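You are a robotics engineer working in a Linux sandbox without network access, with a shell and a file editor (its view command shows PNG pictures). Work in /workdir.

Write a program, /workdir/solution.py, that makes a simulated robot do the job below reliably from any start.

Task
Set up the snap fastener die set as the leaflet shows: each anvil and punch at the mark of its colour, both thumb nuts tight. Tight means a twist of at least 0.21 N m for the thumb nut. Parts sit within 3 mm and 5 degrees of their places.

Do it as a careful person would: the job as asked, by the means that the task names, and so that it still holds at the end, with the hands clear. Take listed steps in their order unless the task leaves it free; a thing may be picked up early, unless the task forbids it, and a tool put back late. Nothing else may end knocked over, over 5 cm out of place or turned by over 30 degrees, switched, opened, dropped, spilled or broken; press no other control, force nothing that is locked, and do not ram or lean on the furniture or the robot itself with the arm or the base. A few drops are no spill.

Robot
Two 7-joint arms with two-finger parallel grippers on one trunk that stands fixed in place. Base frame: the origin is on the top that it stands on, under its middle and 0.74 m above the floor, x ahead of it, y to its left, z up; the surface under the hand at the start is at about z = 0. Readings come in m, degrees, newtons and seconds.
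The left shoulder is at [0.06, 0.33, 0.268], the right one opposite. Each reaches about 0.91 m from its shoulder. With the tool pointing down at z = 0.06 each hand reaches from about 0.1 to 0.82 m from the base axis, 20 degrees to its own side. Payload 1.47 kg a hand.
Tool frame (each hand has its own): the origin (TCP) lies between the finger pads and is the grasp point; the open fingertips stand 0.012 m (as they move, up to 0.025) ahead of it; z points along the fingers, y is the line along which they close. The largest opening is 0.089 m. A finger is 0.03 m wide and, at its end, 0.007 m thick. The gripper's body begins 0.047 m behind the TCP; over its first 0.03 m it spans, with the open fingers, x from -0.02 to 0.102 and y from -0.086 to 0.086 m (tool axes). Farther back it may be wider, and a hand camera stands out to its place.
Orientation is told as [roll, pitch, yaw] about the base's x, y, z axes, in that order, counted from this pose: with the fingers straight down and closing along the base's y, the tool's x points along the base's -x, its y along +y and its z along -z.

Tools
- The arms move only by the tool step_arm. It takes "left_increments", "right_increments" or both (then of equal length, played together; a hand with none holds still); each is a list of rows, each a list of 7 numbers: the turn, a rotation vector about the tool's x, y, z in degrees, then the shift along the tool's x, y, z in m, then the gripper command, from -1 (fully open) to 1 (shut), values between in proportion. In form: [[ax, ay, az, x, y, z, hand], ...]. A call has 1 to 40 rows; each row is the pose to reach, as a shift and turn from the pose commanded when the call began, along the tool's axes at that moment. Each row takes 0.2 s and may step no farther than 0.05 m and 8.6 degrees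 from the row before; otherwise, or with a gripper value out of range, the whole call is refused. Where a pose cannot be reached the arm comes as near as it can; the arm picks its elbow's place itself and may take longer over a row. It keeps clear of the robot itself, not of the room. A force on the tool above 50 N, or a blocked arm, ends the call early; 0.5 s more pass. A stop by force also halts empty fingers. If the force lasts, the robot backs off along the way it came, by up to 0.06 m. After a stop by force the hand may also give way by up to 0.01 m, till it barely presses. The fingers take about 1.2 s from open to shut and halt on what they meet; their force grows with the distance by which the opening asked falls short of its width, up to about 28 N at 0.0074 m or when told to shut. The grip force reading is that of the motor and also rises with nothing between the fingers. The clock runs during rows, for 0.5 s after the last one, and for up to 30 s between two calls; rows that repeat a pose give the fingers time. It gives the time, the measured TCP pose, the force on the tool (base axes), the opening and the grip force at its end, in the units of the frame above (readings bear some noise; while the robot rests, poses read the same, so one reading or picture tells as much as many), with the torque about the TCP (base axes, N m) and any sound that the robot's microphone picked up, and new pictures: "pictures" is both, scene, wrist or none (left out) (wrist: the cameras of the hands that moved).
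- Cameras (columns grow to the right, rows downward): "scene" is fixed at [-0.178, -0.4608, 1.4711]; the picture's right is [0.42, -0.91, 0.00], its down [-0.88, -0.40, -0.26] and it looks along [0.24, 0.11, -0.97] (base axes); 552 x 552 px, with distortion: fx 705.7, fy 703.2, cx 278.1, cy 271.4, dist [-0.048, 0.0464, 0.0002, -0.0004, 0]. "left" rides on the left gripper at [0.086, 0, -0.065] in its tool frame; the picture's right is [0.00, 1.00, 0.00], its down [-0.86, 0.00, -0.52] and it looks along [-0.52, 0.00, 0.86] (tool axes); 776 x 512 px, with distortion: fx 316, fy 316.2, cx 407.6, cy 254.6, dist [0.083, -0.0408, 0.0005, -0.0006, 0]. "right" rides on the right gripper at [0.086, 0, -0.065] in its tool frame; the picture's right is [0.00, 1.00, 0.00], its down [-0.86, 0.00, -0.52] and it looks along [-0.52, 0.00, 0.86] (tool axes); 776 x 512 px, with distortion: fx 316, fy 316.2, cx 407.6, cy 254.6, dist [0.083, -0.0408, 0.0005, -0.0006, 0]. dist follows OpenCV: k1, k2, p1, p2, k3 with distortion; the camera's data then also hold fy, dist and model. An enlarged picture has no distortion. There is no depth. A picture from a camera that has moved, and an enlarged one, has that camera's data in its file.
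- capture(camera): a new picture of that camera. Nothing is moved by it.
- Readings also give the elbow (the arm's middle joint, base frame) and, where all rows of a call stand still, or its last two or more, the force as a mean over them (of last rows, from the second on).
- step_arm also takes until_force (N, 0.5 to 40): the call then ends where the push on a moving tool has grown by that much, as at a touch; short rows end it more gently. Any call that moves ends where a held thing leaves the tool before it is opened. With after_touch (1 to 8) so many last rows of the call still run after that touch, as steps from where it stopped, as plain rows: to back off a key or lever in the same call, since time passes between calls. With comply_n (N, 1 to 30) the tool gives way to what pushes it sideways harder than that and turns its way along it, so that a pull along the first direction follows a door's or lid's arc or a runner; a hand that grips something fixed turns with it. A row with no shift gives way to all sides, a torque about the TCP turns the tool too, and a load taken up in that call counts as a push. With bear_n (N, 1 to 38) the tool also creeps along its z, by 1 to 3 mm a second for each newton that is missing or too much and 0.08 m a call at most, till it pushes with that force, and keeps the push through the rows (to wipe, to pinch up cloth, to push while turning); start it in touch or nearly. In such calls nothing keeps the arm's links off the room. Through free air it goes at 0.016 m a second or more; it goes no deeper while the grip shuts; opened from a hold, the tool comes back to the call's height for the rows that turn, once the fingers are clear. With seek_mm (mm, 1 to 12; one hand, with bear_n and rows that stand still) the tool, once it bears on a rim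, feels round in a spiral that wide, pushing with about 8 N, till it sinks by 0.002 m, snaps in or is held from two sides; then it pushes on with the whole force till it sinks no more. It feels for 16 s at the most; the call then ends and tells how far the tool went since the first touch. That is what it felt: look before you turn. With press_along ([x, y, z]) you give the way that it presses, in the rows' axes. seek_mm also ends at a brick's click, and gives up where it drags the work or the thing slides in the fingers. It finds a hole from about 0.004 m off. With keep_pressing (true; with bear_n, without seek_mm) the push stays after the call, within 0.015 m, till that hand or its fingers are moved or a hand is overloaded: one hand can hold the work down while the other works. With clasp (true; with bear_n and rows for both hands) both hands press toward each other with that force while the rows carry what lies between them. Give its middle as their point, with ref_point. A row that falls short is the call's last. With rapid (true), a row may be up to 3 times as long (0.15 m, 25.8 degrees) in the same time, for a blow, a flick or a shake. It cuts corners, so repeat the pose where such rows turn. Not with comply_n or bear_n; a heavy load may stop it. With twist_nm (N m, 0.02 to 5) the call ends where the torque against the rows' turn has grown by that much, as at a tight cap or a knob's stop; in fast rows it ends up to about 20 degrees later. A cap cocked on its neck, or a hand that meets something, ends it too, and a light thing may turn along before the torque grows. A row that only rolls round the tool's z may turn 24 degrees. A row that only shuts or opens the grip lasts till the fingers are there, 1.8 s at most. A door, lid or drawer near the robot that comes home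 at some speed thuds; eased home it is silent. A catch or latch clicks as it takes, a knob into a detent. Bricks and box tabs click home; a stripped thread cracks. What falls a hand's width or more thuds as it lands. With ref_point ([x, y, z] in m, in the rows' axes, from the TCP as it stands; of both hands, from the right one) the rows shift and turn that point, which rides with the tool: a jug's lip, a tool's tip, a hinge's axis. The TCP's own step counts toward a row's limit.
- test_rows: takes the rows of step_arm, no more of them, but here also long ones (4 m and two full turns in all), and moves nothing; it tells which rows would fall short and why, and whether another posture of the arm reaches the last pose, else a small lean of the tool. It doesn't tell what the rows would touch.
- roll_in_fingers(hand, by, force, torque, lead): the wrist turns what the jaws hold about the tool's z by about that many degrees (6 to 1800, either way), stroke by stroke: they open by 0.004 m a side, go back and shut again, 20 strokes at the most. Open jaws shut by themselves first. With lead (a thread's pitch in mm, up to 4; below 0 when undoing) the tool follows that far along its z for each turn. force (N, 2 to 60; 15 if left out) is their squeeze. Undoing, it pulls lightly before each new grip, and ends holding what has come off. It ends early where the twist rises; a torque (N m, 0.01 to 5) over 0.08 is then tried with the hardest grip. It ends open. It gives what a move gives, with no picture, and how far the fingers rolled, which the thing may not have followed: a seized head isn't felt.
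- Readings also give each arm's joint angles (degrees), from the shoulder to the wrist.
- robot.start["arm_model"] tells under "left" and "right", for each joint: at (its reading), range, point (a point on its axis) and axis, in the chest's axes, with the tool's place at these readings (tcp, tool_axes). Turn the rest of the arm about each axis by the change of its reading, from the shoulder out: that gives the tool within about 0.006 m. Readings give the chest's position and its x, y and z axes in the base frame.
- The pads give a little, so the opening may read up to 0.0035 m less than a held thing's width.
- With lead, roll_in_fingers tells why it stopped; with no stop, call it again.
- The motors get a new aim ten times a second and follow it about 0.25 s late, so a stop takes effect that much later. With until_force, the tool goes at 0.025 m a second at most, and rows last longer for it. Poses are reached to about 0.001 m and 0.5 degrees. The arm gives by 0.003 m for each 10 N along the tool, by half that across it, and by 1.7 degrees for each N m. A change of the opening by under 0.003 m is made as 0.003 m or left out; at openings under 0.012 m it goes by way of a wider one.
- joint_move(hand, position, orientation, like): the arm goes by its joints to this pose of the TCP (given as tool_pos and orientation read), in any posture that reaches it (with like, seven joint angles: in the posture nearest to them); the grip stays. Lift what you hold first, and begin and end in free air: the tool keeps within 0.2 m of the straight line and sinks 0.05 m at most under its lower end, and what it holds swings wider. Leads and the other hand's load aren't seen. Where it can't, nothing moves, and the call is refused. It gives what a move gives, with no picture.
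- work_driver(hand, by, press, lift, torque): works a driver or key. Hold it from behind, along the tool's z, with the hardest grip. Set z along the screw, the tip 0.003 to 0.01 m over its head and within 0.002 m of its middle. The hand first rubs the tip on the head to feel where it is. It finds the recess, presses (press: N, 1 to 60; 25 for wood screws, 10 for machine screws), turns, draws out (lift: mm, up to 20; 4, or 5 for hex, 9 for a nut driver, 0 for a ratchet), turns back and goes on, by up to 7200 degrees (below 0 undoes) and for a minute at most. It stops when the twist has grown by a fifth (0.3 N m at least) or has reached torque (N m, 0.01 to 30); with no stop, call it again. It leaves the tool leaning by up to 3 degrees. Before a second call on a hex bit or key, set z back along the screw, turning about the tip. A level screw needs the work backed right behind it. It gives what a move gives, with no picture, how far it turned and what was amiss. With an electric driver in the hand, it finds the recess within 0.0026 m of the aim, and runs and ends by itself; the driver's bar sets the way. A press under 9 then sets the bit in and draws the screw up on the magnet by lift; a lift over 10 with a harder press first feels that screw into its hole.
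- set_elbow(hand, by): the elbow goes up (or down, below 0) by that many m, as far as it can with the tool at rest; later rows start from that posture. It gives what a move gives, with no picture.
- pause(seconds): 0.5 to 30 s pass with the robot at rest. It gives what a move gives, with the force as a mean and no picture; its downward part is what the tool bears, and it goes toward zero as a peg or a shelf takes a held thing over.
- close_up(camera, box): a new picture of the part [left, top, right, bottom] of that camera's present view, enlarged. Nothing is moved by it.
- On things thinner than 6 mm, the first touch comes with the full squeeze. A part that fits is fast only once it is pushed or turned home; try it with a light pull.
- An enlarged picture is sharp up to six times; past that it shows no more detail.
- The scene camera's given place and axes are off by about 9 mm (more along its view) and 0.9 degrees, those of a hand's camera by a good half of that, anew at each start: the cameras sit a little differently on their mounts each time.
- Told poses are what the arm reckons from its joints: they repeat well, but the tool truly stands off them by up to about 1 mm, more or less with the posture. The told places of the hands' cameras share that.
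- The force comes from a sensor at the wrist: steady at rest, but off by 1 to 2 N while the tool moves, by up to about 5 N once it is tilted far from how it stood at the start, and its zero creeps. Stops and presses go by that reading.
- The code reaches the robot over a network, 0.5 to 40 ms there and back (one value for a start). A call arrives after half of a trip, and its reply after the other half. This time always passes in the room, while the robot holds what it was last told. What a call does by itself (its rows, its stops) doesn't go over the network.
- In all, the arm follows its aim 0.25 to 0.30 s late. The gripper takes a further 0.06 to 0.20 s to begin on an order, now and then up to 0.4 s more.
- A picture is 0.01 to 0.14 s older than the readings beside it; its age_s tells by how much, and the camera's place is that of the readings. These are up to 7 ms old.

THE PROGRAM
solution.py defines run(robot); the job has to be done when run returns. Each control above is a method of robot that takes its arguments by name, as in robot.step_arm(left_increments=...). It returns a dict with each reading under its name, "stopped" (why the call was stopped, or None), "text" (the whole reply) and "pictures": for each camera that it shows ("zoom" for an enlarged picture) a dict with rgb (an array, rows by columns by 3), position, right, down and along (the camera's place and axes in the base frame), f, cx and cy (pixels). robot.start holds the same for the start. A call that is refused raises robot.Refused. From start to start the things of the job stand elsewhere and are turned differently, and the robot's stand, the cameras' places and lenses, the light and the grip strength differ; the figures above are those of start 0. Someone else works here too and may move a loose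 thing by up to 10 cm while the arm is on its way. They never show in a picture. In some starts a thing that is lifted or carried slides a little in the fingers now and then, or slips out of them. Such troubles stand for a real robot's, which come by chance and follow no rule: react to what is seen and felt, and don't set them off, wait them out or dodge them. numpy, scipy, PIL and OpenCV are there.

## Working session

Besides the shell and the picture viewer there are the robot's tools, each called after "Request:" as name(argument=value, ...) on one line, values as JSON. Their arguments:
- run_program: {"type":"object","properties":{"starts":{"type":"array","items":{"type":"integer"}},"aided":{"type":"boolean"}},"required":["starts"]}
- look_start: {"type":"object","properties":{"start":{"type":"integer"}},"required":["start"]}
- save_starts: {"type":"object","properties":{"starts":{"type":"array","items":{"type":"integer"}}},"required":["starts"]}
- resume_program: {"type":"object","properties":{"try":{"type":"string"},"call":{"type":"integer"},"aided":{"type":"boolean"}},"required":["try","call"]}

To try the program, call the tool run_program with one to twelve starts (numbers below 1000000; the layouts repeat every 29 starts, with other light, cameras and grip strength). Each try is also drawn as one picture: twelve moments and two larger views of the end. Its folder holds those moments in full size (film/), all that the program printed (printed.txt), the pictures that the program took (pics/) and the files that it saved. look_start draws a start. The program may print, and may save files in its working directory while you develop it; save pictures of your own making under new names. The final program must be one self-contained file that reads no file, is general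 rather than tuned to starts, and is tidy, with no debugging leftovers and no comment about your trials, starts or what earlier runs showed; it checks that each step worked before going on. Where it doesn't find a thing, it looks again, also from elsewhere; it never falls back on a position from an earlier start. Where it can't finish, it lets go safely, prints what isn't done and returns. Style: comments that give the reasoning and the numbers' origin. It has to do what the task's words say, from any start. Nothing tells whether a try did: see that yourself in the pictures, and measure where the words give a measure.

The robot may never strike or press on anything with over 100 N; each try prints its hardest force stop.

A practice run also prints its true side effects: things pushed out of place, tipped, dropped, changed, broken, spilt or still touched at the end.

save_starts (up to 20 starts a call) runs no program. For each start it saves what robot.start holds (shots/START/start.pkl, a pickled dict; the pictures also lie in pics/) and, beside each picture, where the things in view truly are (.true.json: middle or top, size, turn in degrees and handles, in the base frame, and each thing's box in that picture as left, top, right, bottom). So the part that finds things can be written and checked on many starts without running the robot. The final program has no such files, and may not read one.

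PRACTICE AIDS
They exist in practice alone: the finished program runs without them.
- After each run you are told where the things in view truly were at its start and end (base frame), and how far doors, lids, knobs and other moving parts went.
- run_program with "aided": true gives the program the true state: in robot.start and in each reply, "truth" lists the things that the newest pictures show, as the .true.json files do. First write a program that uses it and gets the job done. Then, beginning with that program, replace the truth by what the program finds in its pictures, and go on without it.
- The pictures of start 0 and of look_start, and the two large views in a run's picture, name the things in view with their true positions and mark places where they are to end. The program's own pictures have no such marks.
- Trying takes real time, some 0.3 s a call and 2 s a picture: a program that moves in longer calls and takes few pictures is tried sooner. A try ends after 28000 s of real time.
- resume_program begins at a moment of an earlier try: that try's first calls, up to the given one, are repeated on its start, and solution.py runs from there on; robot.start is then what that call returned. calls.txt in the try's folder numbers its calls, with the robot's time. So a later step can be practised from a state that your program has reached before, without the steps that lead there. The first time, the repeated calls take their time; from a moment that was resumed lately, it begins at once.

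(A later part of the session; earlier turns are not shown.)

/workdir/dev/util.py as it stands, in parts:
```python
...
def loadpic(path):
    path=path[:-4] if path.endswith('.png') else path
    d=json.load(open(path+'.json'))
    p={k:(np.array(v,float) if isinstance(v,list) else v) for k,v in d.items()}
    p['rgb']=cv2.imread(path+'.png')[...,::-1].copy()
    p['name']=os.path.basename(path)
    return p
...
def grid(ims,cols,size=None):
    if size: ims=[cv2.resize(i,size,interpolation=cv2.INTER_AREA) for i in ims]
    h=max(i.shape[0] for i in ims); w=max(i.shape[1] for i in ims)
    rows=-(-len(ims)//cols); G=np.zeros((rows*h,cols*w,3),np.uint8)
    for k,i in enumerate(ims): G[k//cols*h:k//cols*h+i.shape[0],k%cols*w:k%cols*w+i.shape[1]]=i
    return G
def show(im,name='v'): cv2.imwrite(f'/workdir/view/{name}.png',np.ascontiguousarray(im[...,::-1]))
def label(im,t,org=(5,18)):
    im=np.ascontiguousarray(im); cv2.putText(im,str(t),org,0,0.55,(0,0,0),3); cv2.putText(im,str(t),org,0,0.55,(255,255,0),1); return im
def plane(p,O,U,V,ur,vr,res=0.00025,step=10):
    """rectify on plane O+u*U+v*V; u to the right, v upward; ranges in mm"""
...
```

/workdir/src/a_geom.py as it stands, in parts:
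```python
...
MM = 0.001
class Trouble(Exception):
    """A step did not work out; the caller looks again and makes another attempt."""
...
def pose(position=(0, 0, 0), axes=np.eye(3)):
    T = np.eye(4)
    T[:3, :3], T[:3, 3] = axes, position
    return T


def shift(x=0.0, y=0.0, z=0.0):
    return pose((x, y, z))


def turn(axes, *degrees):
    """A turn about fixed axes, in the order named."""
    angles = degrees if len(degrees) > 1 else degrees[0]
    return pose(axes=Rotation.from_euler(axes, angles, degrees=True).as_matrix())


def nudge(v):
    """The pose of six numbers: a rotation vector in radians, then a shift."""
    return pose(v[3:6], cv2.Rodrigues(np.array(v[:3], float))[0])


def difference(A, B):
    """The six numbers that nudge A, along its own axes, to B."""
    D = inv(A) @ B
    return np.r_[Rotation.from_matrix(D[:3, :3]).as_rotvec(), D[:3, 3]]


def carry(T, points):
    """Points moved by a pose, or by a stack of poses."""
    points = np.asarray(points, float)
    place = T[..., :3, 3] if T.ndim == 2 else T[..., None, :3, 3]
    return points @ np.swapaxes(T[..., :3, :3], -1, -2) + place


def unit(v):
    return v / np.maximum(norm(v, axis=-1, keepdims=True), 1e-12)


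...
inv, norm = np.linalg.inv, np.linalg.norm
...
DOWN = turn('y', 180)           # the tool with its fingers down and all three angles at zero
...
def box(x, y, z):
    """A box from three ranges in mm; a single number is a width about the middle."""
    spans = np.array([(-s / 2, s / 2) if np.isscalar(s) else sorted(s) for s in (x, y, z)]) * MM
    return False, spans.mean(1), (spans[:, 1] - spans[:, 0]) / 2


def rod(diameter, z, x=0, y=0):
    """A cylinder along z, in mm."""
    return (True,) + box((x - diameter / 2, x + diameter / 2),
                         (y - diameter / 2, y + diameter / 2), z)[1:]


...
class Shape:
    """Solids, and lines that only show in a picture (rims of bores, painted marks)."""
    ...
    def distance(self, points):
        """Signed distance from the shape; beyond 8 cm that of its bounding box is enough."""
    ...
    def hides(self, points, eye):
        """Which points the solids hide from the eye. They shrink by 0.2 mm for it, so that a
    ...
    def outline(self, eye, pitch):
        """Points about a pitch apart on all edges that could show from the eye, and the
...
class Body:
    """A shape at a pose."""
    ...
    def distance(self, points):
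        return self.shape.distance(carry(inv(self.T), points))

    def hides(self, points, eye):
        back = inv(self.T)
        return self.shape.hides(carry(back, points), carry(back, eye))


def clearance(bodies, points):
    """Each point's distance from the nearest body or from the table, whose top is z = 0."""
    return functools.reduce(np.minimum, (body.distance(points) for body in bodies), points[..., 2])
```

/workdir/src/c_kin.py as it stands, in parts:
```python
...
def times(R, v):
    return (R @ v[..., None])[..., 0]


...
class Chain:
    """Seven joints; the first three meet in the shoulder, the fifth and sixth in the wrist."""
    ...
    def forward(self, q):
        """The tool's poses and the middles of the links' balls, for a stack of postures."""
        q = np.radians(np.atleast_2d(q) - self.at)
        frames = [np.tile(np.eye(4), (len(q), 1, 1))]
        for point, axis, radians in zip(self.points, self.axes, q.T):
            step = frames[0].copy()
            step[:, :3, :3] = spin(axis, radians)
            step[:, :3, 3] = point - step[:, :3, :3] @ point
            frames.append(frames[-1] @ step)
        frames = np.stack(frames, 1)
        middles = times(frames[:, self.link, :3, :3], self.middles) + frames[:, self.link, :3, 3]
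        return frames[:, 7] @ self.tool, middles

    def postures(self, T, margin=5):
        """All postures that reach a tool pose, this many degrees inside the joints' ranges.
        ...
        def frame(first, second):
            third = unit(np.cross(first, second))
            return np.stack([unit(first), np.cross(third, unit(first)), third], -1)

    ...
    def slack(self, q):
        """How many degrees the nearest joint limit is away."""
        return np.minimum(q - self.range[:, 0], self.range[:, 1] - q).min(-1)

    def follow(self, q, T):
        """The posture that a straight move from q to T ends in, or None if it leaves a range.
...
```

```bash
cd /workdir/dev; python3 - <<'E'
s=open('../src/c_kin.py').read()
s=s.replace("""        frames = np.stack(frames, 1)
        middles = times(frames[:, self.link, :3, :3], self.middles) + frames[:, self.link, :3, 3]
        return frames[:, 7] @ self.tool, middles
""","""        links = np.stack(frames, 1)[:, self.link]
        return frames[7] @ self.tool, times(links[..., :3, :3], self.middles) + links[..., :3, 3]
""")
open('../src/c_kin.py','w').write(s)
E
python3 - <<'E'
import pickle,time
exec(open('../src/a_geom.py').read()+open('../src/c_kin.py').read())
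np.set_printoptions(suppress=True,precision=3,linewidth=200)
d=pickle.load(open('/workdir/shots/9/start.pkl','rb'))
chest=pose(d['chest position'],np.transpose(d['chest axes']))
L=Chain(d['arm_model']['left'],chest); R=Chain(d['arm_model']['right'],chest)
T=shift(0.3,0,0.15)@DOWN
t=time.time(); Q=L.postures(T); print(time.time()-t,len(Q))
e=np.array([difference(x,T) for x in L.forward(Q)[0]]); print(np.abs(e).max(0))
print(Q[::12].round())
t=time.time(); print(L.follow([60.2, -5.6, -6.3, 136.9, -0.5, 48.8, -125.7],shift(0.3,0,0.12)@DOWN),time.time()-t)
for r in [0.1,0.12,0.14,0.16,0.2,0.25]:
  for z in (0.03,0.06,0.12,0.2):
    Q=L.postures(shift(0.06+r,0.33,z)@turn('z',90)@DOWN,2); print(r,z,len(Q),Q[np.argmax(L.slack(Q))].round() if len(Q) else None)
print(L.points)
E
```

```text
0.0023756027221679688 121
[0. 0. 0. 0. 0. 0.]
[[ -37.  -57.   78.  132.   57.   76. -169.]
 [   3.   -9.   51.  137.    9.   49. -133.]
 [ 137.  -32.  -78.  135.  -38.   59.  -97.]
 [ -73.  -54.   95.  108. -124.  -76.    5.]
 [-103.  -24.  149.  103. -166.  -57.   41.]
 [ 148.   40. -101.  134.   45.   64. -160.]
 [ -62.   12.  117.  137.  -14.   50. -115.]
 [ -32.   67.  104.  131.  -64.   85.  -79.]
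 [ 100.   37.  -67.  105. -142.  -64.   20.]
 [  21.   27.   45.  103.  158.  -59.   74.]
 [   0.   66.   94.  110.  114.  -85.  110.]]
[  60.273   -2.302   -6.285  139.01    -0.356   43.278 -125.746] 0.0013191699981689453
0.1 0.03 80 [ -27.  -16.   18.  173. -167.  -23.   68.]
0.1 0.06 86 [ 27. -26. -17. 173. 166. -33. 113.]
0.1 0.12 116 [ -39.  -42.   21.  169. -162.  -52.   56.]
0.1 0.2 187 [ -69.  -60.   26.  162. -157.  -77.   29.]
0.12 0.03 100 [ -38.  -13.   28.  170. -164.  -23.   65.]
0.12 0.06 100 [ -37.  -22.   26.  169. -162.  -32.   62.]
0.12 0.12 112 [ 43. -37. -26. 166. 160. -50. 125.]
0.12 0.2 192 [ 67. -55. -30. 159. 155. -74. 146.]
0.14 0.03 110 [ 54. -11. -44. 166. 160. -23. 119.]
0.14 0.06 110 [ -46.  -19.   35.  166. -159.  -32.   59.]
0.14 0.12 112 [ 50. -34. -33. 163. 156. -50. 128.]
0.14 0.2 194 [ -69.  -52.   35.  156. -152.  -73.   35.]
0.16 0.03 108 [ 72. -11. -62. 163. 157. -24. 122.]
0.16 0.06 108 [ -58.  -18.   47.  162. -156.  -32.   56.]
0.16 0.12 136 [ -57.  -32.   40.  160. -153.  -49.   50.]
0.16 0.2 195 [ -70.  -48.   38.  153. -151.  -71.   38.]
0.2 0.03 126 [104. -13. -94. 156. 150. -27. 128.]
0.2 0.06 135 [ -84.  -18.   72.  155. -149.  -34.   50.]
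0.2 0.12 179 [ -75.  -32.   56.  153. -146.  -51.   44.]
0.2 0.2 194 [ -75.  -42.   47.  146. -148.  -69.   41.]
0.25 0.03 168 [-121.  -21.  109.  147. -140.  -32.   44.]
0.25 0.06 169 [-107.  -24.   93.  147. -141.  -39.   44.]
0.25 0.12 179 [ -94.  -36.   74.  145. -137.  -55.   38.]
0.25 0.2 185 [-102.   87.  129.  152.  -53.  105.  -34.]
[[ 0.06   0.33   0.268]
 [ 0.06   0.33   0.268]
 [-0.003  0.444  0.531]
 [ 0.036  0.416  0.552]
 [ 0.307  0.195  0.586]
 [ 0.307  0.195  0.586]
 [ 0.364  0.145  0.489]]
```

```bash
cd /workdir/src; cat > b_models.py <<'E'


@functools.lru_cache(64)
def hand_shape(opening_mm):
    """The gripper in its tool frame, measured in pictures from the other hand."""
    h, tip = opening_mm / 2, fingertip(opening_mm * MM) / MM
    solids = [box(52, 103, (-80, -46)), box(72, 100, (-155, -80)), box((-58, -30), 40, (-118, -78))]
    for s in (-1, 1):
        solids += [box(32, (s * h, s * (h + 6.5)), (tip - 40, tip)),
                   box(17, (s * (h + 6), s * (h + 13)), (tip - 44, tip - 10)),
                   box(28, (s * (h + 1), s * (h + 14)), (tip - 70, tip - 40)),
                   box(14, (s * (h + 13), s * (h + 24)), (tip - 70, tip - 47)),
                   box(14, (s * (h + 24), s * min(h + 51, 86)), (tip - 88, tip - 58))]
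    return Shape(solids + [box((30, 72), 12, (-126, -88)), box((68, 108), 28, (-99, -68))])


def fingertip(opening):
    """How far the fingertips stand ahead of the TCP. They swing on links of 55 mm, from
    12 mm when open to 25 mm at an opening of 18 mm."""
    return np.sqrt(0.055 ** 2 - (opening / 2 - 0.009) ** 2) - 0.030


# The robot's stand: its foot with the plate on it, and the pole that leans backward from there.
STAND = Body(Shape([rod(110, (0, 90)), box((-130, 70), 80, (80, 115)),
                    box((-300, 35), (-150, 150), (400, 900)), box((-150, 35), 110, (100, 400))]),
             pose())
E
cat > d_arm.py <<'E'


WIDE = 0.0888                   # the largest opening


class Arm:
    """One arm: its readings, the pose last commanded, and moves that keep clear of things."""

    def __init__(self, robot, name, obstacles):
        self.robot, self.name, self.obstacles = robot, name, obstacles
        start = robot.start
        chest = pose(start['chest position'], np.transpose(start['chest axes']))
        self.chain = Chain(start['arm_model'][name], chest)
        self.side = np.sign(self.chain.shoulder[1])
        self.other = None
        self.held = self.grasp = None       # the part in the fingers, and its pose in the tool
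        self.command = -1.0
        self.mount = np.eye(4)              # the camera's true pose in its told one
        self.read(start)
        self.aim = self.T

    def read(self, reply):
        def get(key):
            return np.array(reply[f'{self.name}_{key}'])

        self.T = shift(*get('tool_pos')) @ turn('xyz', *get('orientation')) @ DOWN
        self.q, self.opening = get('joint angles'), float(get('opening'))
        self.force, self.torque = get('ft_force'), get('wrist_torque')

    def call(self, control, **arguments):
        try:
            reply = getattr(self.robot, control)(**arguments)
        except self.robot.Refused as refusal:
            raise Trouble(f'{control} was refused: {refusal}') from refusal
        if f'{self.name}_tool_pos' in reply:
            self.read(reply)
            self.other.read(reply)
        return reply

    def rows(self, T, step=0.04, rest=0):
        """Rows for a straight move from the commanded pose."""
        move = difference(self.aim, T)
        move[:3] = np.degrees(move[:3])
        count = int(np.clip(np.ceil(max(norm(move[3:]) / step, norm(move[:3]) / 8)), 1, 40 - rest))
        shares = np.r_[np.arange(1, count + 1) / count, np.ones(rest)]
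        return {f'{self.name}_increments': [[*(move * s).tolist(), self.command] for s in shares]}

    def slide(self, T, step=0.04, rest=0, **options):
        """A straight move. Returns why it was stopped, if it was."""
        reply = self.call('step_arm', **self.rows(T, step, rest), **options)
        # The arm sticks within about 0.6 mm of its aim, so the aim is the better guess of what
        # the next rows count from, unless the move ended somewhere else.
        miss = difference(T, self.T)
        arrived = norm(miss[3:]) < 1.5 * MM and norm(miss[:3]) < np.radians(1)
        self.aim = T if arrived and not reply['stopped'] else self.T
        return reply['stopped']

    def set_opening(self, opening):
        self.command = float(np.clip(1 - 2 * opening / WIDE, -1, 1))
        self.slide(self.aim, rest=1)

    def hand(self, opening=None):
        return hand_shape(round((self.opening if opening is None else opening) / MM))

    def balls(self):
        """The links as they stand now."""
        return self.chain.forward(self.q)[1][0]

    def link_room(self, q, other_q=None):
        """For each posture, how far the links stay from things, the other arm and themselves."""
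        tools, balls = self.chain.forward(q)
        link, radii = self.chain.link, self.chain.radii
        moving = link > 1
        room = (clearance(self.obstacles(), balls[:, moving]) - radii[moving]).min(1)
        other_tool, other_balls = self.other.chain.forward(self.other.q if other_q is None else other_q)
        gaps = norm(balls[:, :, None] - other_balls[:, None], axis=-1) - radii[:, None] - radii
        other_hand = Body(self.other.hand(), other_tool[0]).distance(balls) - radii
        own = (norm(balls[:, link > 4, None] - balls[:, None, link < 2], axis=-1)
               - radii[link > 4, None] - radii[link < 2])
        # The hand against both arms' links, in the tool's frame.
        near = np.concatenate([balls[:, link < 5], np.broadcast_to(other_balls, balls.shape)], 1)
        hand = self.hand().distance(carry(inv(tools), near)) - np.r_[radii[link < 5], radii]
        return np.min([room, gaps.min((1, 2)) - 0.02, other_hand.min(1) - 0.01, own.min((1, 2)),
                       hand.min(1)], 0)

    def hand_room(self, tools):
        """For each tool pose, how far the hand and what it holds stay from things."""
        points = self.hand().skin
        if self.held:
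            points = np.r_[points, carry(self.grasp, self.held.shape.skin)]
        bodies = self.obstacles() + [Body(self.other.hand(), self.other.T)]
        return clearance(bodies, carry(tools, points)).min(-1)

    def best_posture(self, T, near=None, margin=8):
        """The posture for a tool pose that is cheapest to go to, with its cost in degrees of
        joint travel; nearness to a joint limit or a thing counts as further travel."""
        q = self.chain.postures(T, margin)
        if len(q) == 0:
            return None, np.inf
        cost = norm((q - (self.q if near is None else near)) * (1, 1, 1, 1, 0.7, 0.7, 0.4), axis=1)
        cost += 4 * np.maximum(35 - self.chain.slack(q), 0)
        q, cost = q[np.argsort(cost)[:60]], np.sort(cost)[:60]
        room = self.link_room(q)
        elbow = self.chain.forward(q)[1][:, self.chain.link == 4][:, 0, 2]
        cost += 3000 * np.maximum(0.04 - room, 0) + 600 * np.maximum(0.52 - elbow, 0)
        cost[room < 0.008] = np.inf
        return q[np.argmin(cost)], cost.min()

    def way_is_clear(self, a, b):
        q = np.linspace(a, b, 3 + int(np.abs(b - a).max() / 3))
        # Ask for 2 cm round the hand, but for no more than it has at the nearer end.
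        if self.link_room(q[1:-1]).min() < min(0.008, self.link_room(a)[0] - MM):
            return False
        tools = self.chain.forward(q)[0]
        room = self.hand_room(tools)
        gone = norm(tools[:, :3, 3] - tools[[0, -1], None, :3, 3], axis=-1)
        needed = np.minimum(0.02, (room[[0, -1], None] * 0.7 - MM + 0.2 * gone).min(0))
        return bool(np.all(room >= needed))

    def route(self, goal):
        """Postures that lead to the goal in straight joint moves: direct, or by way of higher
        places, or by way of postures scattered about the middle."""
        def raised(q, by):
            higher = self.chain.follow(q, shift(z=by) @ self.chain.forward(q)[0][0])
            return [] if higher is None else [higher]

        scatter = np.random.default_rng(0).normal(size=(150, 7)) * np.linspace(8, 50, 150)[:, None]
        detours = [[], *([a] for a in (self.q + goal) / 2 + scatter if self.chain.slack(a) > 5)]
        for height, tries in ((0, 1), (0.05, 1), (0.12, 8), (0.2, 8), (0.1, 150), (0, 150)):
            first, last = (raised(q, height) if height else [] for q in (self.q, goal))
            for detour in detours[:tries]:
                stops = [self.q, *first, *detour, *last, goal]
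                legs = sorted(zip(stops, stops[1:]), key=lambda leg: -norm(leg[1] - leg[0]))
                if all(self.way_is_clear(*leg) for leg in legs):
                    return stops
        raise Trouble(f'no clear way for the {self.name} arm')

    def travel(self, T, goal=None):
        """A move through free air by the joints, in legs short enough to be taken straight."""
        if goal is None:
            goal, cost = self.best_posture(T)
            if cost == np.inf:
                raise Trouble(f'the {self.name} arm cannot reach there')
        stops = self.route(goal)
        postures = [q for a, b in zip(stops, stops[1:])
                    for q in np.linspace(a, b, 2 + int(np.abs(b - a)[:6].max() / 45))[1:]]
        for q, tool in zip(postures, [*self.chain.forward(postures)[0][:-1], T]):
            angles = Rotation.from_matrix((tool @ DOWN)[:3, :3]).as_euler('xyz', degrees=True)
            reply = self.call('joint_move', hand=self.name, position=tool[:3, 3].tolist(),
                              orientation=angles.tolist(), like=q.tolist())
            self.aim = self.T if reply['stopped'] else tool
            if reply['stopped']:
                raise Trouble(f'the {self.name} arm was stopped: {reply["stopped"]}')
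E
cat > /workdir/dev/collect.py <<'E'

def run(robot):
    np.set_printoptions(suppress=True,precision=3,linewidth=200)
    obst=[STAND,Body(Shape([box((520,800),2000,(0,280)),box((0,800),2000,(0,110))]),pose())]
    L,R=[Arm(robot,n,lambda:obst) for n in('left','right')]
    L.other,R.other=R,L
    def park(a):
        a.travel(shift(0.16,0.62*a.side,0.33)@turn('z',60*a.side)@DOWN); print('park',a.q)
    def shot(a,T):
        g,c=a.best_posture(T); a.travel(T,g); print(a.name,'goal',g.round(),c,'got',a.q)
        a.slide(T,rest=1)
        a.call('capture',camera=a.name)
    park(L)
    for a in (R,L):
        for y in (0.08,0.32,0.56):
            shot(a,shift(0.31,y*a.side,0.30)@turn('y',20)@DOWN)
        park(a)
E
cat > /workdir/dev/build.sh <<'E'
#!/bin/bash
# usage: build.sh files... -> solution.py
cd /workdir; cat "$@" > solution.py; python3 -m py_compile solution.py
E
chmod +x /workdir/dev/build.sh; cd /workdir; dev/build.sh src/a_geom.py src/b_models.py src/c_kin.py src/d_arm.py dev/collect.py
```

```text
(no output)
```

Request:
run_program(starts=[0,8], aided=true)

```text
start 0: the program ran to its end; ended at 50 s after 34 calls; force stops 0; side effects: none; picture: runs/006_start0/film.png
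truly, at the start (base frame, m): anvil middle [0.205, 0.06, 0.019], turned -90.0 degrees; punch middle [0.308, -0.072, 0.034], turned 10.0 degrees; urethane spring middle [0.401, -0.296, 0.01], turned 118.0 degrees; anvil middle [0.117, -0.024, 0.013], turned -116.0 degrees; punch middle [0.322, 0.072, 0.01], turned -178.0 degrees; urethane spring middle [0.266, -0.62, 0.01], turned -147.0 degrees; anvil middle [0.115, 0.118, 0.013], turned 78.0 degrees; punch middle [0.285, 0.06, 0.038], turned -90.0 degrees; urethane spring middle [0.263, -0.418, 0.01], turned 123.0 degrees; cloth fence middle [0.377, -0.017, 0.008], turned -91.0 degrees; guide plate middle [0.402, -0.546, 0.01], turned -121.0 degrees; pillar spacer middle [0.377, -0.342, 0.02], turned 172.0 degrees; pillar spacer middle [0.082, -0.502, 0.02], turned -11.0 degrees; finger guard middle [0.375, 0.14, 0.035], turned -90.0 degrees; thumb nut middle [0.262, -0.479, 0.009], turned -33.0 degrees; thumb nut middle [0.141, -0.536, 0.009], turned 103.0 degrees
truly, at the end (base frame, m): anvil middle [0.205, 0.06, 0.019], turned -90.0 degrees; punch middle [0.308, -0.072, 0.034], turned 10.0 degrees; urethane spring middle [0.401, -0.296, 0.01], turned 118.0 degrees; anvil middle [0.117, -0.024, 0.013], turned -116.0 degrees; punch middle [0.322, 0.072, 0.01], turned -178.0 degrees; urethane spring middle [0.266, -0.62, 0.01], turned -147.0 degrees; anvil middle [0.115, 0.118, 0.013], turned 78.0 degrees; punch middle [0.285, 0.06, 0.038], turned -90.0 degrees; urethane spring middle [0.263, -0.418, 0.01], turned 123.0 degrees; cloth fence middle [0.377, -0.017, 0.008], turned -91.0 degrees; guide plate middle [0.402, -0.546, 0.01], turned -121.0 degrees; pillar spacer middle [0.377, -0.342, 0.02], turned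 172.0 degrees; pillar spacer middle [0.082, -0.502, 0.02], turned -11.0 degrees; finger guard middle [0.375, 0.14, 0.035], turned -90.0 degrees; thumb nut middle [0.262, -0.479, 0.009], turned -33.0 degrees; thumb nut middle [0.141, -0.536, 0.009], turned 103.0 degrees
park [  14.   -66.   -44.1  125.8  -41.8  107.3 -142.3]
right goal [ -75.   24.  123.  116.   -4.   90. -127.] 163.83633099517812 got [ -70.4   27.7  120.1  116.3   -7.3   90.5 -123.7]
right goal [-104.   53.  131.  127.  -24.  108. -139.] 76.33804690645822 got [-105.2   51.5  131.1  127.2  -23.4  107.6 -139.9]
right goal [-68. -16.  29. 119.  -5.  91. 140.] 170.94160808371208 got [-66.4 -15.6  28.  118.3  -5.5  91.  140.7]
park [-124.9  -45.3   35.5  129.3   24.5   90.1  141.8]
left goal [  70.  -13.  -30.  116.    7.   90. -139.] 86.49818868012402 got [  67.2  -13.2  -27.2  116.5    7.1   90.5 -139.6]
left goal [  72.  -50.  -48.  127.  -22.  107. -142.] 79.00746807980394 got [  70.9  -49.1  -47.4  127.7  -21.8  106.1 -142.8]
left goal [ 101.   18. -142.  119.   -2.   91.  137.] 185.17542571034295 got [  93.1   20.6 -135.4  118.6    0.1   90.5  134.1]
park [  48.    49.1 -141.3  128.6   28.3   93.   137.6]

start 8: the program ran to its end; ended at 41 s after 29 calls; force stops 0; side effects: none; picture: runs/006_start8/film.png
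truly, at the start (base frame, m): anvil middle [0.069, 0.164, 0.013], turned -89.0 degrees; punch middle [0.311, 0.106, 0.01], turned -45.0 degrees; urethane spring middle [0.144, -0.129, 0.01], turned -20.0 degrees; anvil middle [0.085, 0.049, 0.013], turned 87.0 degrees; punch middle [0.311, 0.253, 0.032], turned -26.0 degrees; urethane spring middle [0.203, -0.381, 0.01], turned 150.0 degrees; anvil middle [0.222, 0.299, 0.013], turned 31.0 degrees; punch middle [0.24, 0.22, 0.01], turned 3.0 degrees; urethane spring middle [0.242, -0.434, 0.01], turned 64.0 degrees; cloth fence middle [0.365, -0.078, 0.008], turned -69.0 degrees; guide plate middle [0.376, -0.314, 0.01], turned -90.0 degrees; pillar spacer middle [0.271, -0.288, 0.02], turned -2.0 degrees; pillar spacer middle [0.428, -0.199, 0.02], turned 71.0 degrees; finger guard middle [0.375, 0.29, 0.035], turned -90.0 degrees; thumb nut middle [0.318, -0.345, 0.009], turned 20.0 degrees; thumb nut middle [0.401, -0.506, 0.009], turned -148.0 degrees
truly, at the end (base frame, m): anvil middle [0.069, 0.164, 0.013], turned -89.0 degrees; punch middle [0.311, 0.106, 0.01], turned -45.0 degrees; urethane spring middle [0.144, -0.129, 0.01], turned -20.0 degrees; anvil middle [0.085, 0.049, 0.013], turned 87.0 degrees; punch middle [0.311, 0.253, 0.032], turned -26.0 degrees; urethane spring middle [0.203, -0.381, 0.01], turned 150.0 degrees; anvil middle [0.222, 0.299, 0.013], turned 31.0 degrees; punch middle [0.24, 0.22, 0.01], turned 3.0 degrees; urethane spring middle [0.242, -0.434, 0.01], turned 64.0 degrees; cloth fence middle [0.365, -0.078, 0.008], turned -69.0 degrees; guide plate middle [0.376, -0.314, 0.01], turned -90.0 degrees; pillar spacer middle [0.271, -0.288, 0.02], turned -2.0 degrees; pillar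 spacer middle [0.428, -0.199, 0.02], turned 71.0 degrees; finger guard middle [0.375, 0.29, 0.035], turned -90.0 degrees; thumb nut middle [0.318, -0.345, 0.009], turned 20.0 degrees; thumb nut middle [0.401, -0.506, 0.009], turned -148.0 degrees
park [  13.6  -66.2  -44.   126.1  -41.7  107.  -142.7]
right goal [  82.  -16.  -40.  116.    4.   90. -136.] 39.34991437110845 got [  79.8  -15.1  -38.1  116.5    4.4   90.1 -136.7]
right goal [  72.  -50.  -48.  127.  -22.  107. -142.] 73.28466262297434 got [  71.   -48.9  -47.5  127.7  -21.9  106.1 -142.9]
right goal [ 101.   18. -142.  119.   -2.   91.  137.] 184.7029901280054 got [  93.4   20.6 -135.6  118.7    0.1   90.4  134.3]
park [  47.9   49.  -141.3  128.6   28.4   93.1  137.3]
left goal [  70.  -13.  -30.  117.    7.   90. -139.] 86.77427211785515 got [  67.2  -13.1  -26.9  116.5    6.9   90.5 -139.2]
left goal [  72.  -50.  -48.  127.  -22.  107. -142.] 79.40368982190212 got [  71.   -49.   -47.6  127.7  -21.7  106.1 -143. ]
left goal [ 101.   18. -142.  119.   -3.   91.  137.] 185.86634060388334 got [  93.7   20.4 -135.8  118.6    0.    90.5  134.4]
park [  48.1   49.1 -141.3  128.7   28.4   92.9  137.3]
```

```bash
cd /workdir; ls runs; for d in $(ls -d runs/*|tail -2); do cat $d/calls.txt | tr '\n' ';'; done; cd dev; python3 - <<E
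from util import *
d=sorted(glob.glob('/workdir/runs/*'))[-2]
fs=sorted(glob.glob(d+'/pics/*.png'))[3:]
show(grid([label(loadpic(f)['rgb'][::-1,::-1],f[-13:]) for f in fs],2))
E
```

```text
002_start0
003_start9
004_start9
005_start9
006_start0
006_start8
1 1.4 s joint_move;2 3.6 s joint_move;3 5.0 s joint_move;4 7.4 s joint_move;5 9.6 s joint_move;6 11.7 s joint_move;7 12.9 s joint_move;8 13.9 s step_arm;9 13.9 s capture;10 16.2 s joint_move;11 17.9 s step_arm;12 18.0 s capture;13 20.7 s joint_move;14 23.3 s joint_move;15 25.9 s joint_move;16 26.8 s step_arm;17 26.9 s capture;18 28.1 s joint_move;19 29.5 s joint_move;20 30.9 s joint_move;21 32.1 s joint_move;22 34.3 s joint_move;23 35.7 s joint_move;24 37.5 s step_arm;25 37.5 s capture;26 39.0 s joint_move;27 40.0 s step_arm;28 40.0 s capture;29 42.6 s joint_move;30 45.3 s joint_move;31 47.8 s joint_move;32 48.7 s step_arm;33 48.8 s capture;34 50.4 s joint_move;1 2.1 s joint_move;2 4.1 s joint_move;3 6.3 s joint_move;4 8.0 s step_arm;5 8.1 s capture;6 9.7 s joint_move;7 10.6 s step_arm;8 10.6 s capture;9 13.3 s joint_move;10 15.9 s joint_move;11 18.4 s joint_move;12 19.4 s step_arm;13 19.4 s capture;14 21.1 s joint_move;15 23.1 s joint_move;16 24.4 s joint_move;17 26.1 s step_arm;18 26.2 s capture;19 27.6 s joint_move;20 28.6 s step_arm;21 28.6 s capture;22 31.3 s joint_move;23 33.9 s joint_move;24 36.4 s joint_move;25 37.4 s step_arm;26 37.4 s capture;27 38.4 s joint_move;28 39.9 s joint_move;29 40.8 s joint_move;
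```

View /workdir/view/v.png

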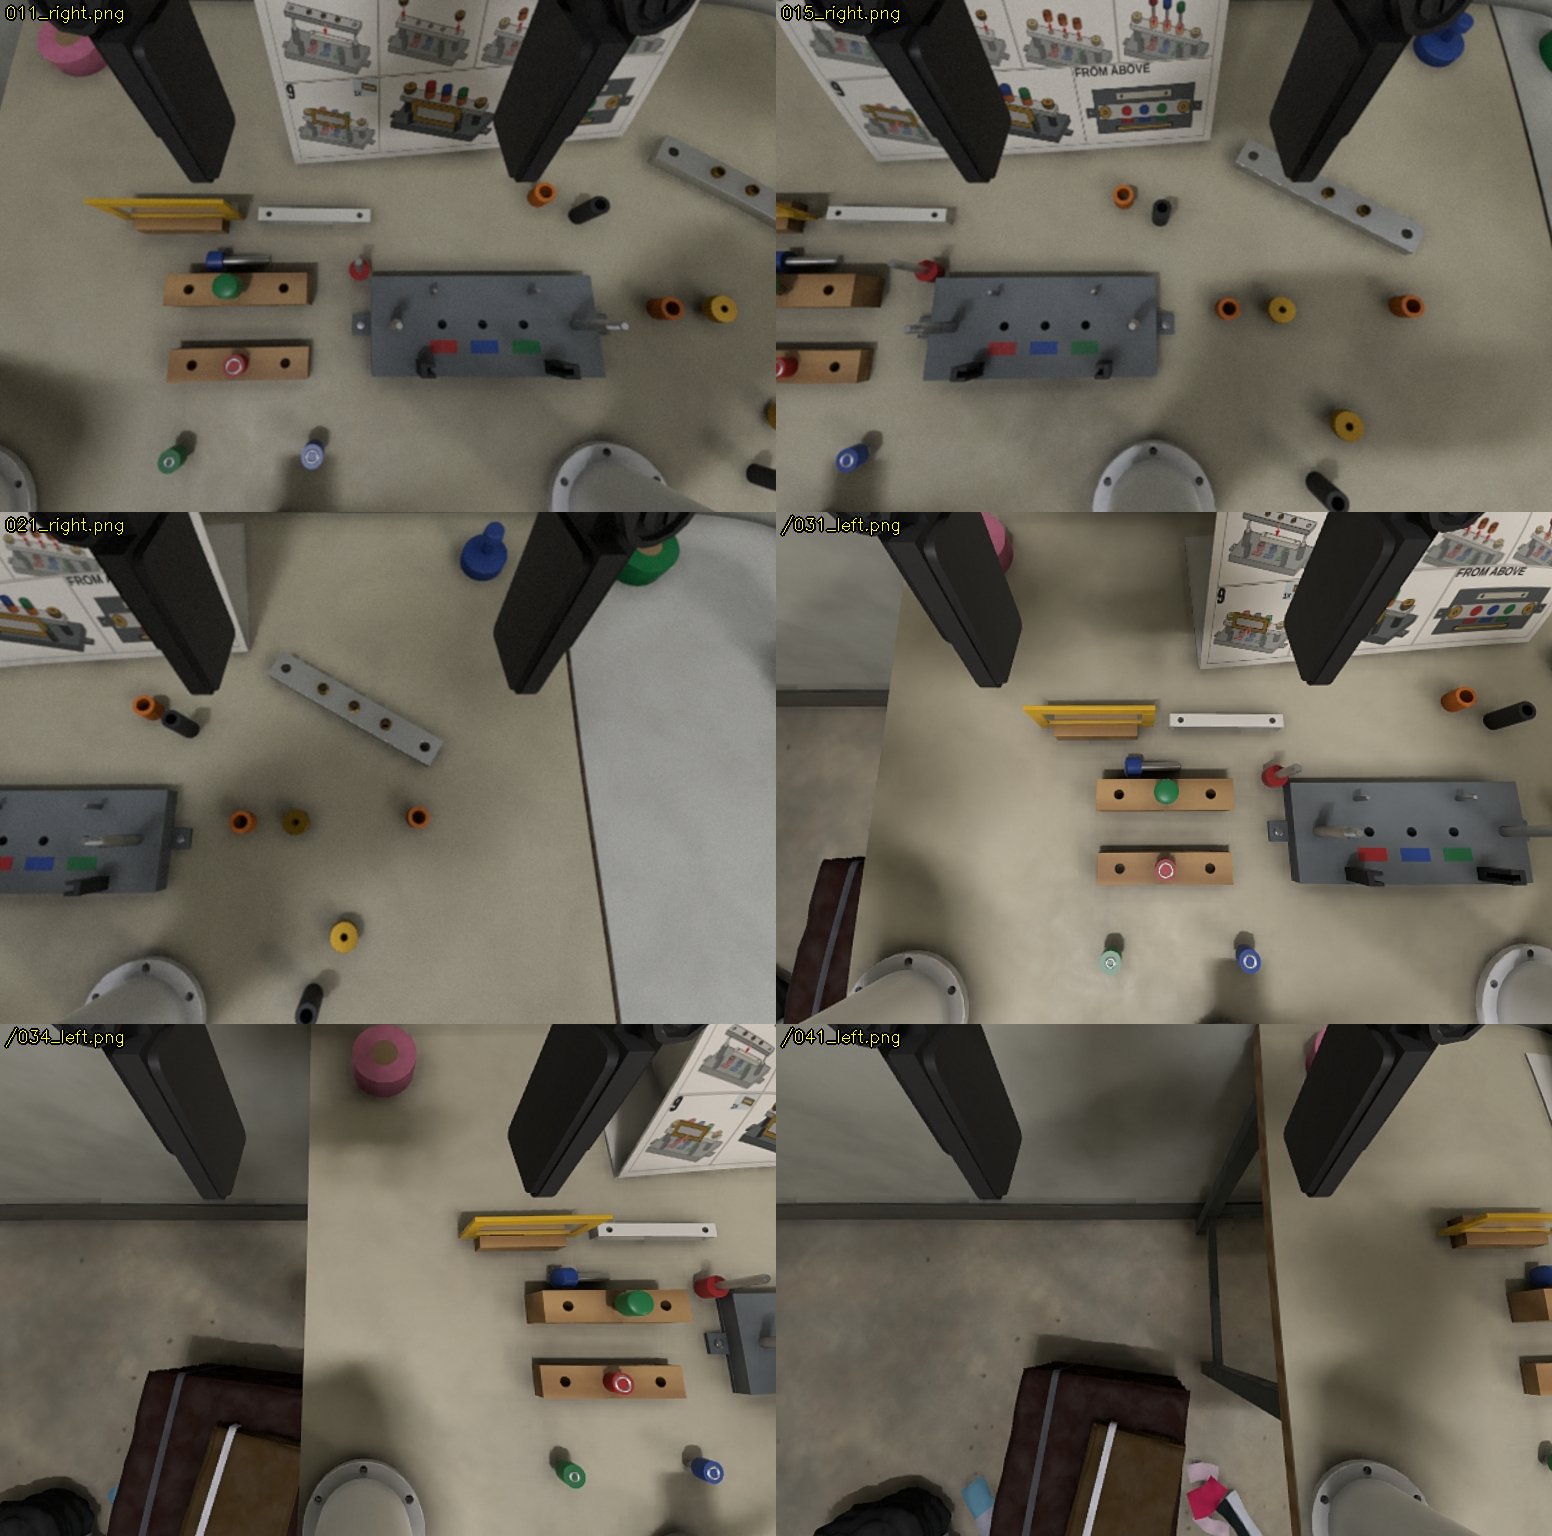

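```bash
cd /workdir/src; cat > e_view.py <<'E'


# ---------------------------------------------------------------------------------------------
# Seeing: a picture from a hand camera, and the fit of a shape's edges to pictures.
# ---------------------------------------------------------------------------------------------

class View:
    """A picture, with the hands as they stood for it."""

    def __init__(self, picture, arm):
        self.arm, self.rgb = arm, picture['rgb']
        axes = np.c_[picture['right'], picture['down'], picture['along']]
        self.told = pose(picture['position'], Rotation.from_matrix(axes).as_matrix())
        self.focus = np.array([picture['f'], picture.get('fy', picture['f'])])
        self.centre = np.array([picture['cx'], picture['cy']])
        self.lens = np.array(picture.get('dist', np.zeros(5)), float)
        self.size = np.array(self.rgb.shape[1::-1])
        self.tool = arm.T
        self.hands = [Body(a.hand(), a.T) for a in (arm, arm.other)]

    @property
    def T(self):
        return self.told @ self.arm.mount

    @property
    def eye(self):
        return self.T[:3, 3]

    def project(self, points):
        """Pixels of points. What lies outside the lens's field lands far off the picture."""
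        local = carry(inv(self.T), points)
        xy = local[..., :2] / np.maximum(local[..., 2:], 1e-4)
        x, y, r2 = xy[..., 0], xy[..., 1], np.minimum(np.sum(xy * xy, -1), 2.5)
        k1, k2, p1, p2, k3 = self.lens
        gain = 1 + r2 * (k1 + r2 * (k2 + r2 * k3))
        bent = np.stack([x * (gain + 2 * p1 * y + 2 * p2 * x) + p2 * r2,
                         y * (gain + 2 * p2 * x + 2 * p1 * y) + p1 * r2], -1)
        return np.clip(np.where(r2[..., None] < 2.5, bent, xy) * self.focus + self.centre, -1e4, 1e4)

    def rays(self, pixels):
        xy = (np.reshape(pixels, (-1, 1, 2)) - self.centre) / self.focus
        xy = cv2.undistortPoints(xy, np.eye(3), self.lens)[:, 0]
        return unit(np.c_[xy, np.ones(len(xy))] @ self.T[:3, :3].T)

    def at_height(self, pixels, z):
        """Where the rays of these pixels meet a level plane."""
        rays = self.rays(pixels)
        return self.eye + rays * ((z - self.eye[2]) / np.minimum(rays[:, 2:], -0.05))

    def scale(self, point):
        """Pixels to the metre at a point."""
        return self.focus[0] / max(carry(inv(self.T), point)[2], 0.02)

    def shows(self, points, bodies=(), border=3):
        pixels = self.project(points)
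        shown = np.all((pixels > border) & (pixels < self.size - 1 - border), -1)
        for body in [*self.hands, *bodies]:
            shown[shown] = ~body.hides(points[shown], self.eye)
        return shown

    @functools.cached_property
    def tone(self):
        """The picture on a scale of ratios, so that an edge counts alike in light and shade."""
        return cv2.GaussianBlur(np.log(self.rgb.astype(np.float32) + 25), (0, 0), 1.0)


def sample(image, pixels):
    grid = pixels.reshape(len(pixels), -1, 2).astype(np.float32)
    values = cv2.remap(image, grid, None, cv2.INTER_LINEAR, borderMode=cv2.BORDER_REPLICATE)
    return values.reshape(pixels.shape[:-1] + image.shape[2:])


def edges_near(view, body, others, reach):
    """The body's visible edge points, their normals in the picture, and for each the offsets
    (m) and strengths (0 to 1) of the four clearest edges within reach along that normal."""
    scale = view.scale(body.T[:3, 3])
    local, ways = body.shape.outline(carry(inv(body.T), view.eye), max(7 / scale, 1.2 * MM))
    points, ways = carry(body.T, local), ways @ body.T[:3, :3].T
    shown = view.shows(points, [body, *others]) & (points[:, 2] > -2 * MM)
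    points, pixels = points[shown], view.project(points[shown])
    if len(points) < 6:
        return None
    tangents = unit(view.project(points + 0.1 * MM * ways[shown]) - pixels)
    normals = tangents[:, ::-1] * (1, -1)
    half = int(max(reach * scale, 2)) + 3
    steps = np.arange(-half, half + 1)
    lines = pixels[:, None] + steps[:, None] * normals[:, None]
    profile = np.mean([sample(view.tone, lines + t * tangents[:, None]) for t in (-3, -1, 1, 3)], 0)
    slope = norm(profile[:, 2:] - profile[:, :-2], axis=-1) / 2
    before, here, after = slope[:, :-2], slope[:, 1:-1], slope[:, 2:]
    # Grain alone gives slopes of up to 0.012 a pixel; a plain edge has 0.05 and more.
    strength = np.clip((here - 0.012) / 0.04, 0, 1) * (here > before) * (here >= after)
    offsets = steps[2:-2] + (after - before) / np.maximum(4 * here - 2 * before - 2 * after, 1e-6)
    best = np.argsort(-strength - here * (strength > 0), 1)[:, :4]
    return (points, pixels, normals, np.take_along_axis(offsets, best, 1) / scale,
            np.take_along_axis(strength, best, 1))


def fit_edges(body, views, others, sigma, frame=None, reaches=(3 * MM, 1.2 * MM, 0.6 * MM)):
    """Move the body till its edges lie on the pictures' edges.

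    sigma tells how far it may turn (degrees) and shift (mm) along the axes of frame. Each edge
    point is drawn to the picture's edges near it, by a pull that narrows step by step, so that
    shadows and neighbours lose their say. Returns the pose and the share of the edge points
    that found an edge."""
    frame = pose(body.T[:3, 3]) if frame is None else frame
    sigma = np.r_[np.radians(sigma[:3]), np.array(sigma[3:]) * MM] + 1e-9
    start, v, share = inv(frame) @ body.T, np.zeros(6), 0.0
    for reach in reaches:
        now, rows = frame @ nudge(v) @ start, []
        probes = [frame @ nudge(v + 1e-5 * d) @ start @ inv(now) for d in np.eye(6)]
        for view in views:
            found = edges_near(view, Body(body.shape, now), others, reach)
            if found:
                points, pixels, normals, offsets, strengths = found
                moves = view.project(carry(np.array(probes), points)) - pixels
                scale = view.scale(now[:3, 3])
                rows.append((np.sum(moves * normals, -1).T / 1e-5 / scale, offsets, strengths,
                             np.full(len(points), max(0.8 / scale, 0.15 * MM))))
        if not rows:
            return now, 0.0
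        J, offsets, strengths, grain = (np.concatenate(column) for column in zip(*rows))
        step = np.zeros(6)
        for width in np.geomspace(0.6 * reach, 0.2 * reach, 8):
            width = np.maximum(width, grain)
            miss = offsets - (J @ step)[:, None]
            pull = strengths * np.exp(-0.5 * (miss / width[:, None]) ** 2)
            # Neighbouring points err together, so five of them count as one.
            pull = pull / (pull.sum(1, keepdims=True) + 0.1) / (5 * width[:, None] ** 2)
            H = J.T @ (J * pull.sum(1, keepdims=True)) + np.diag(sigma ** -2)
            step = np.linalg.solve(H, J.T @ np.sum(pull * offsets, 1) - v / sigma ** 2)
        v += step
        near = np.abs(offsets - (J @ step)[:, None]) < 2 * grain[:, None]
        share = np.minimum(2.5 * strengths * near, 1).max(1).mean()
    return frame @ nudge(v) @ start, share
E
cat >> d_arm.py <<'E'

    def picture(self, points=None):
        """A picture from this hand's camera: its whole view, or enlarged about some points."""
        if points is None:
            self.whole = View(self.call('capture', camera=self.name)['pictures'][self.name], self)
            return self.whole
        pixels = self.whole.project(carry(self.whole.tool @ inv(self.T), points))
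        size = self.whole.size
        # Enlarging is sharp up to six times.
        span = size * np.clip(np.max((pixels.max(0) - pixels.min(0)) / size), 1 / 6, 1)
        corner = np.clip((pixels.max(0) + pixels.min(0) - span) / 2, 0, size - span)
        reply = self.call('close_up', camera=self.name, box=[int(v) for v in (*corner, *corner + span)])
        return View(reply['pictures']['zoom'], self)
E
cat > /workdir/dev/log.py <<'E'

import pickle, time
np.set_printoptions(suppress=True,precision=4,linewidth=220)
_LOG=open('log.txt','w')
def log(*a):
    print(*a,file=_LOG); _LOG.flush()
_VIEWS=[]
def keep(view,tag,**extra):
    n=len(_VIEWS)
    _VIEWS.append(dict(tag=tag,n=n,hand=view.arm.name,told=view.told,focus=view.focus,centre=view.centre,lens=view.lens,tool=view.tool,opening=view.arm.opening,other=view.arm.other.T,other_opening=view.arm.other.opening,mount=view.arm.mount,q=view.arm.q,sum=int(view.rgb.astype(np.int64).sum()),**extra))
    pickle.dump(_VIEWS,open('views.pkl','wb'))
E
cat > /workdir/dev/collect.py <<'E'

def run(robot):
    truth=robot.start['truth']
    g=[t for t in truth if t['name']=='finger guard'][0]['centre']
    S=np.array([g[0]-0.12,g[1]-0.35,0.02])
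    obst=[STAND,Body(Shape([box((520,800),2000,(0,280)),box((0,800),2000,(0,85))]),pose())]
    L,R=[Arm(robot,n,lambda:obst) for n in('left','right')]
    L.other,R.other=R,L
    def park(a):
        a.travel(shift(0.16,0.62*a.side,0.33)@turn('z',150*a.side*-1)@DOWN); log('park',a.q)
    def go(a,Ts):
        Ts=[T for T in Ts if a.hand_room(T[None])[0]>0.015]
        c=[a.best_posture(T) for T in Ts]
        for i in np.argsort([x[1] for x in c]):
            if c[i][1]==np.inf: break
            try: a.travel(Ts[i],c[i][0]); a.call('pause',seconds=0.5); return True
            except Trouble as e: log(e)
        log('no view'); return False
    def viewpose(P,dist,yaw,pitch,off=22):
        T=turn('yz',pitch,yaw)@DOWN
        cam=np.array([0.086,0,-0.065])+dist*np.array([-np.sin(np.radians(off)),0,np.cos(np.radians(off))])
        return shift(*(P-T[:3,:3]@cam))@T
    def cube(P,h): return P+np.array(list(itertools.product(*[(-x,x) for x in h])))
    park(L)
    for a in (R,L):
        for y in (0.25,0.0):
            go(a,[shift(0.32,S[1]+y*a.side*1.5,0.30)@turn('yz',20,yaw)@DOWN for yaw in (0,-20,20,-40,40)]); keep(a.picture(),'survey')
        for yaws,pitch in [((0,15,-15),0),((90,75,105),-15),((180,165,195),0),((-90,-75,-105),-15),((45,-45),-30),((135,-135),-30)]:
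            if go(a,[viewpose(S+[0,0,0.01],0.3,yaw,pitch) for yaw in yaws]):
                keep(a.picture(cube(S,(0.06,0.13,0.03))),'shoe')
                if pitch<0:
                    for dy in (-0.085,0.085): keep(a.picture(cube(S+[0,dy,0.03],(0.04,0.03,0.04))),'shoe part')
        done=set()
        for t in truth:
            P=np.array(t['centre'])
            if t['name'] in('leaflet','binding reel') or (P[1]>S[1])!=(a is L) or (t['name'],t['tilt']) in done: continue
            done.add((t['name'],t['tilt']))
            r=max(t['size'])/2+0.005
            for yaws,pitch in [((0,20,-20,-45,45),-30),((90,-90,120,-120),-25),((180,150,-150),0)]:
                if go(a,[viewpose(P,0.26,yaw,pitch) for yaw in yaws]):
                    keep(a.picture(cube(P,(r*0.7,r*0.7,min(r,0.03)*0.7))),t['name'],truth=t)
        park(a)
E
cd /workdir; dev/build.sh src/a_geom.py src/b_models.py src/c_kin.py src/e_view.py src/d_arm.py dev/log.py dev/collect.py
```

```text
(no output)
```

Request:
run_program(starts=[9,19], aided=true)

```text
start 9: the program ran to its end; ended at 161 s after 150 calls; force stops 0; side effects: none; picture: runs/007_start9/film.png
truly, at the start (base frame, m): anvil middle [0.139, 0.071, 0.013], turned 12.0 degrees; punch middle [0.425, 0.019, 0.01], turned 100.0 degrees; urethane spring middle [0.252, -0.381, 0.01], turned 64.0 degrees; anvil middle [0.313, 0.052, 0.013], turned -161.0 degrees; punch middle [0.367, 0.206, 0.01], turned 16.0 degrees; urethane spring middle [0.142, -0.409, 0.01], turned 176.0 degrees; anvil middle [0.275, 0.26, 0.011], turned 161.0 degrees; punch middle [0.335, 0.16, 0.038], turned -90.0 degrees; urethane spring middle [0.547, -0.339, 0.01], turned 31.0 degrees; cloth fence middle [0.47,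 0.154, 0.008], turned 87.0 degrees; guide plate middle [0.379, -0.288, 0.01], turned -110.0 degrees; pillar spacer middle [0.184, -0.286, 0.02], turned -126.0 degrees; pillar spacer middle [0.45, -0.08, 0.02], turned -47.0 degrees; finger guard middle [0.425, 0.24, 0.035], turned -90.0 degrees; thumb nut middle [0.2, -0.428, 0.009], turned 111.0 degrees; thumb nut middle [0.384, -0.462, 0.009], turned -146.0 degrees
truly, at the end (base frame, m): anvil middle [0.139, 0.071, 0.013], turned 12.0 degrees; punch middle [0.425, 0.019, 0.01], turned 100.0 degrees; urethane spring middle [0.252, -0.381, 0.01], turned 64.0 degrees; anvil middle [0.313, 0.052, 0.013], turned -161.0 degrees; punch middle [0.367, 0.206, 0.01], turned 16.0 degrees; urethane spring middle [0.142, -0.409, 0.01], turned 176.0 degrees; anvil middle [0.275, 0.26, 0.011], turned 161.0 degrees; punch middle [0.335, 0.16, 0.038], turned -90.0 degrees; urethane spring middle [0.547, -0.339, 0.01], turned 31.0 degrees; cloth fence middle [0.47, 0.154, 0.008], turned 87.0 degrees; guide plate middle [0.379, -0.288, 0.01], turned -110.0 degrees; pillar spacer middle [0.184, -0.286, 0.02], turned -126.0 degrees; pillar spacer middle [0.45, -0.08, 0.02], turned -47.0 degrees; finger guard middle [0.425, 0.24, 0.035], turned -90.0 degrees; thumb nut middle [0.2, -0.428, 0.009], turned 111.0 degrees; thumb nut middle [0.384, -0.462, 0.009], turned -146.0 degrees

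start 19: the program ran to its end; ended at 188 s after 158 calls; force stops 0; side effects: none; picture: runs/007_start19/film.png
truly, at the start (base frame, m): anvil middle [0.188, 0.104, 0.013], turned 91.0 degrees; punch middle [0.244, 0.09, 0.034], turned 73.0 degrees; urethane spring middle [0.143, -0.134, 0.01], turned -85.0 degrees; anvil middle [0.074, 0.08, 0.013], turned -174.0 degrees; punch middle [0.275, 0.313, 0.01], turned 138.0 degrees; urethane spring middle [0.346, -0.374, 0.01], turned 8.0 degrees; anvil middle [0.043, 0.15, 0.013], turned -70.0 degrees; punch middle [0.335, 0.21, 0.038], turned -90.0 degrees; urethane spring middle [0.538, -0.367, 0.01], turned -44.0 degrees; cloth fence middle [0.576, 0.245, 0.008], turned 118.0 degrees; guide plate middle [0.429, -0.09, 0.01], turned -68.0 degrees; pillar spacer middle [0.288, -0.334, 0.02], turned 99.0 degrees; pillar spacer middle [0.226, -0.259, 0.02], turned -136.0 degrees; finger guard middle [0.425, 0.29, 0.035], turned -90.0 degrees; thumb nut middle [0.203, -0.315, 0.009], turned -77.0 degrees; thumb nut middle [0.42, -0.529, 0.009], turned 118.0 degrees
truly, at the end (base frame, m): anvil middle [0.188, 0.104, 0.013], turned 91.0 degrees; punch middle [0.244, 0.09, 0.034], turned 73.0 degrees; urethane spring middle [0.143, -0.134, 0.01], turned -85.0 degrees; anvil middle [0.074, 0.08, 0.013], turned -174.0 degrees; punch middle [0.275, 0.313, 0.01], turned 138.0 degrees; urethane spring middle [0.346, -0.374, 0.01], turned 8.0 degrees; anvil middle [0.043, 0.15, 0.013], turned -70.0 degrees; punch middle [0.335, 0.21, 0.038], turned -90.0 degrees; urethane spring middle [0.538, -0.367, 0.01], turned -44.0 degrees; cloth fence middle [0.576, 0.245, 0.008], turned 118.0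 degrees; guide plate middle [0.429, -0.09, 0.01], turned -68.0 degrees; pillar spacer middle [0.288, -0.334, 0.02], turned 99.0 degrees; pillar spacer middle [0.226, -0.259, 0.02], turned -136.0 degrees; finger guard middle [0.425, 0.29, 0.035], turned -90.0 degrees; thumb nut middle [0.203, -0.315, 0.009], turned -77.0 degrees; thumb nut middle [0.42, -0.529, 0.009], turned 118.0 degrees
```

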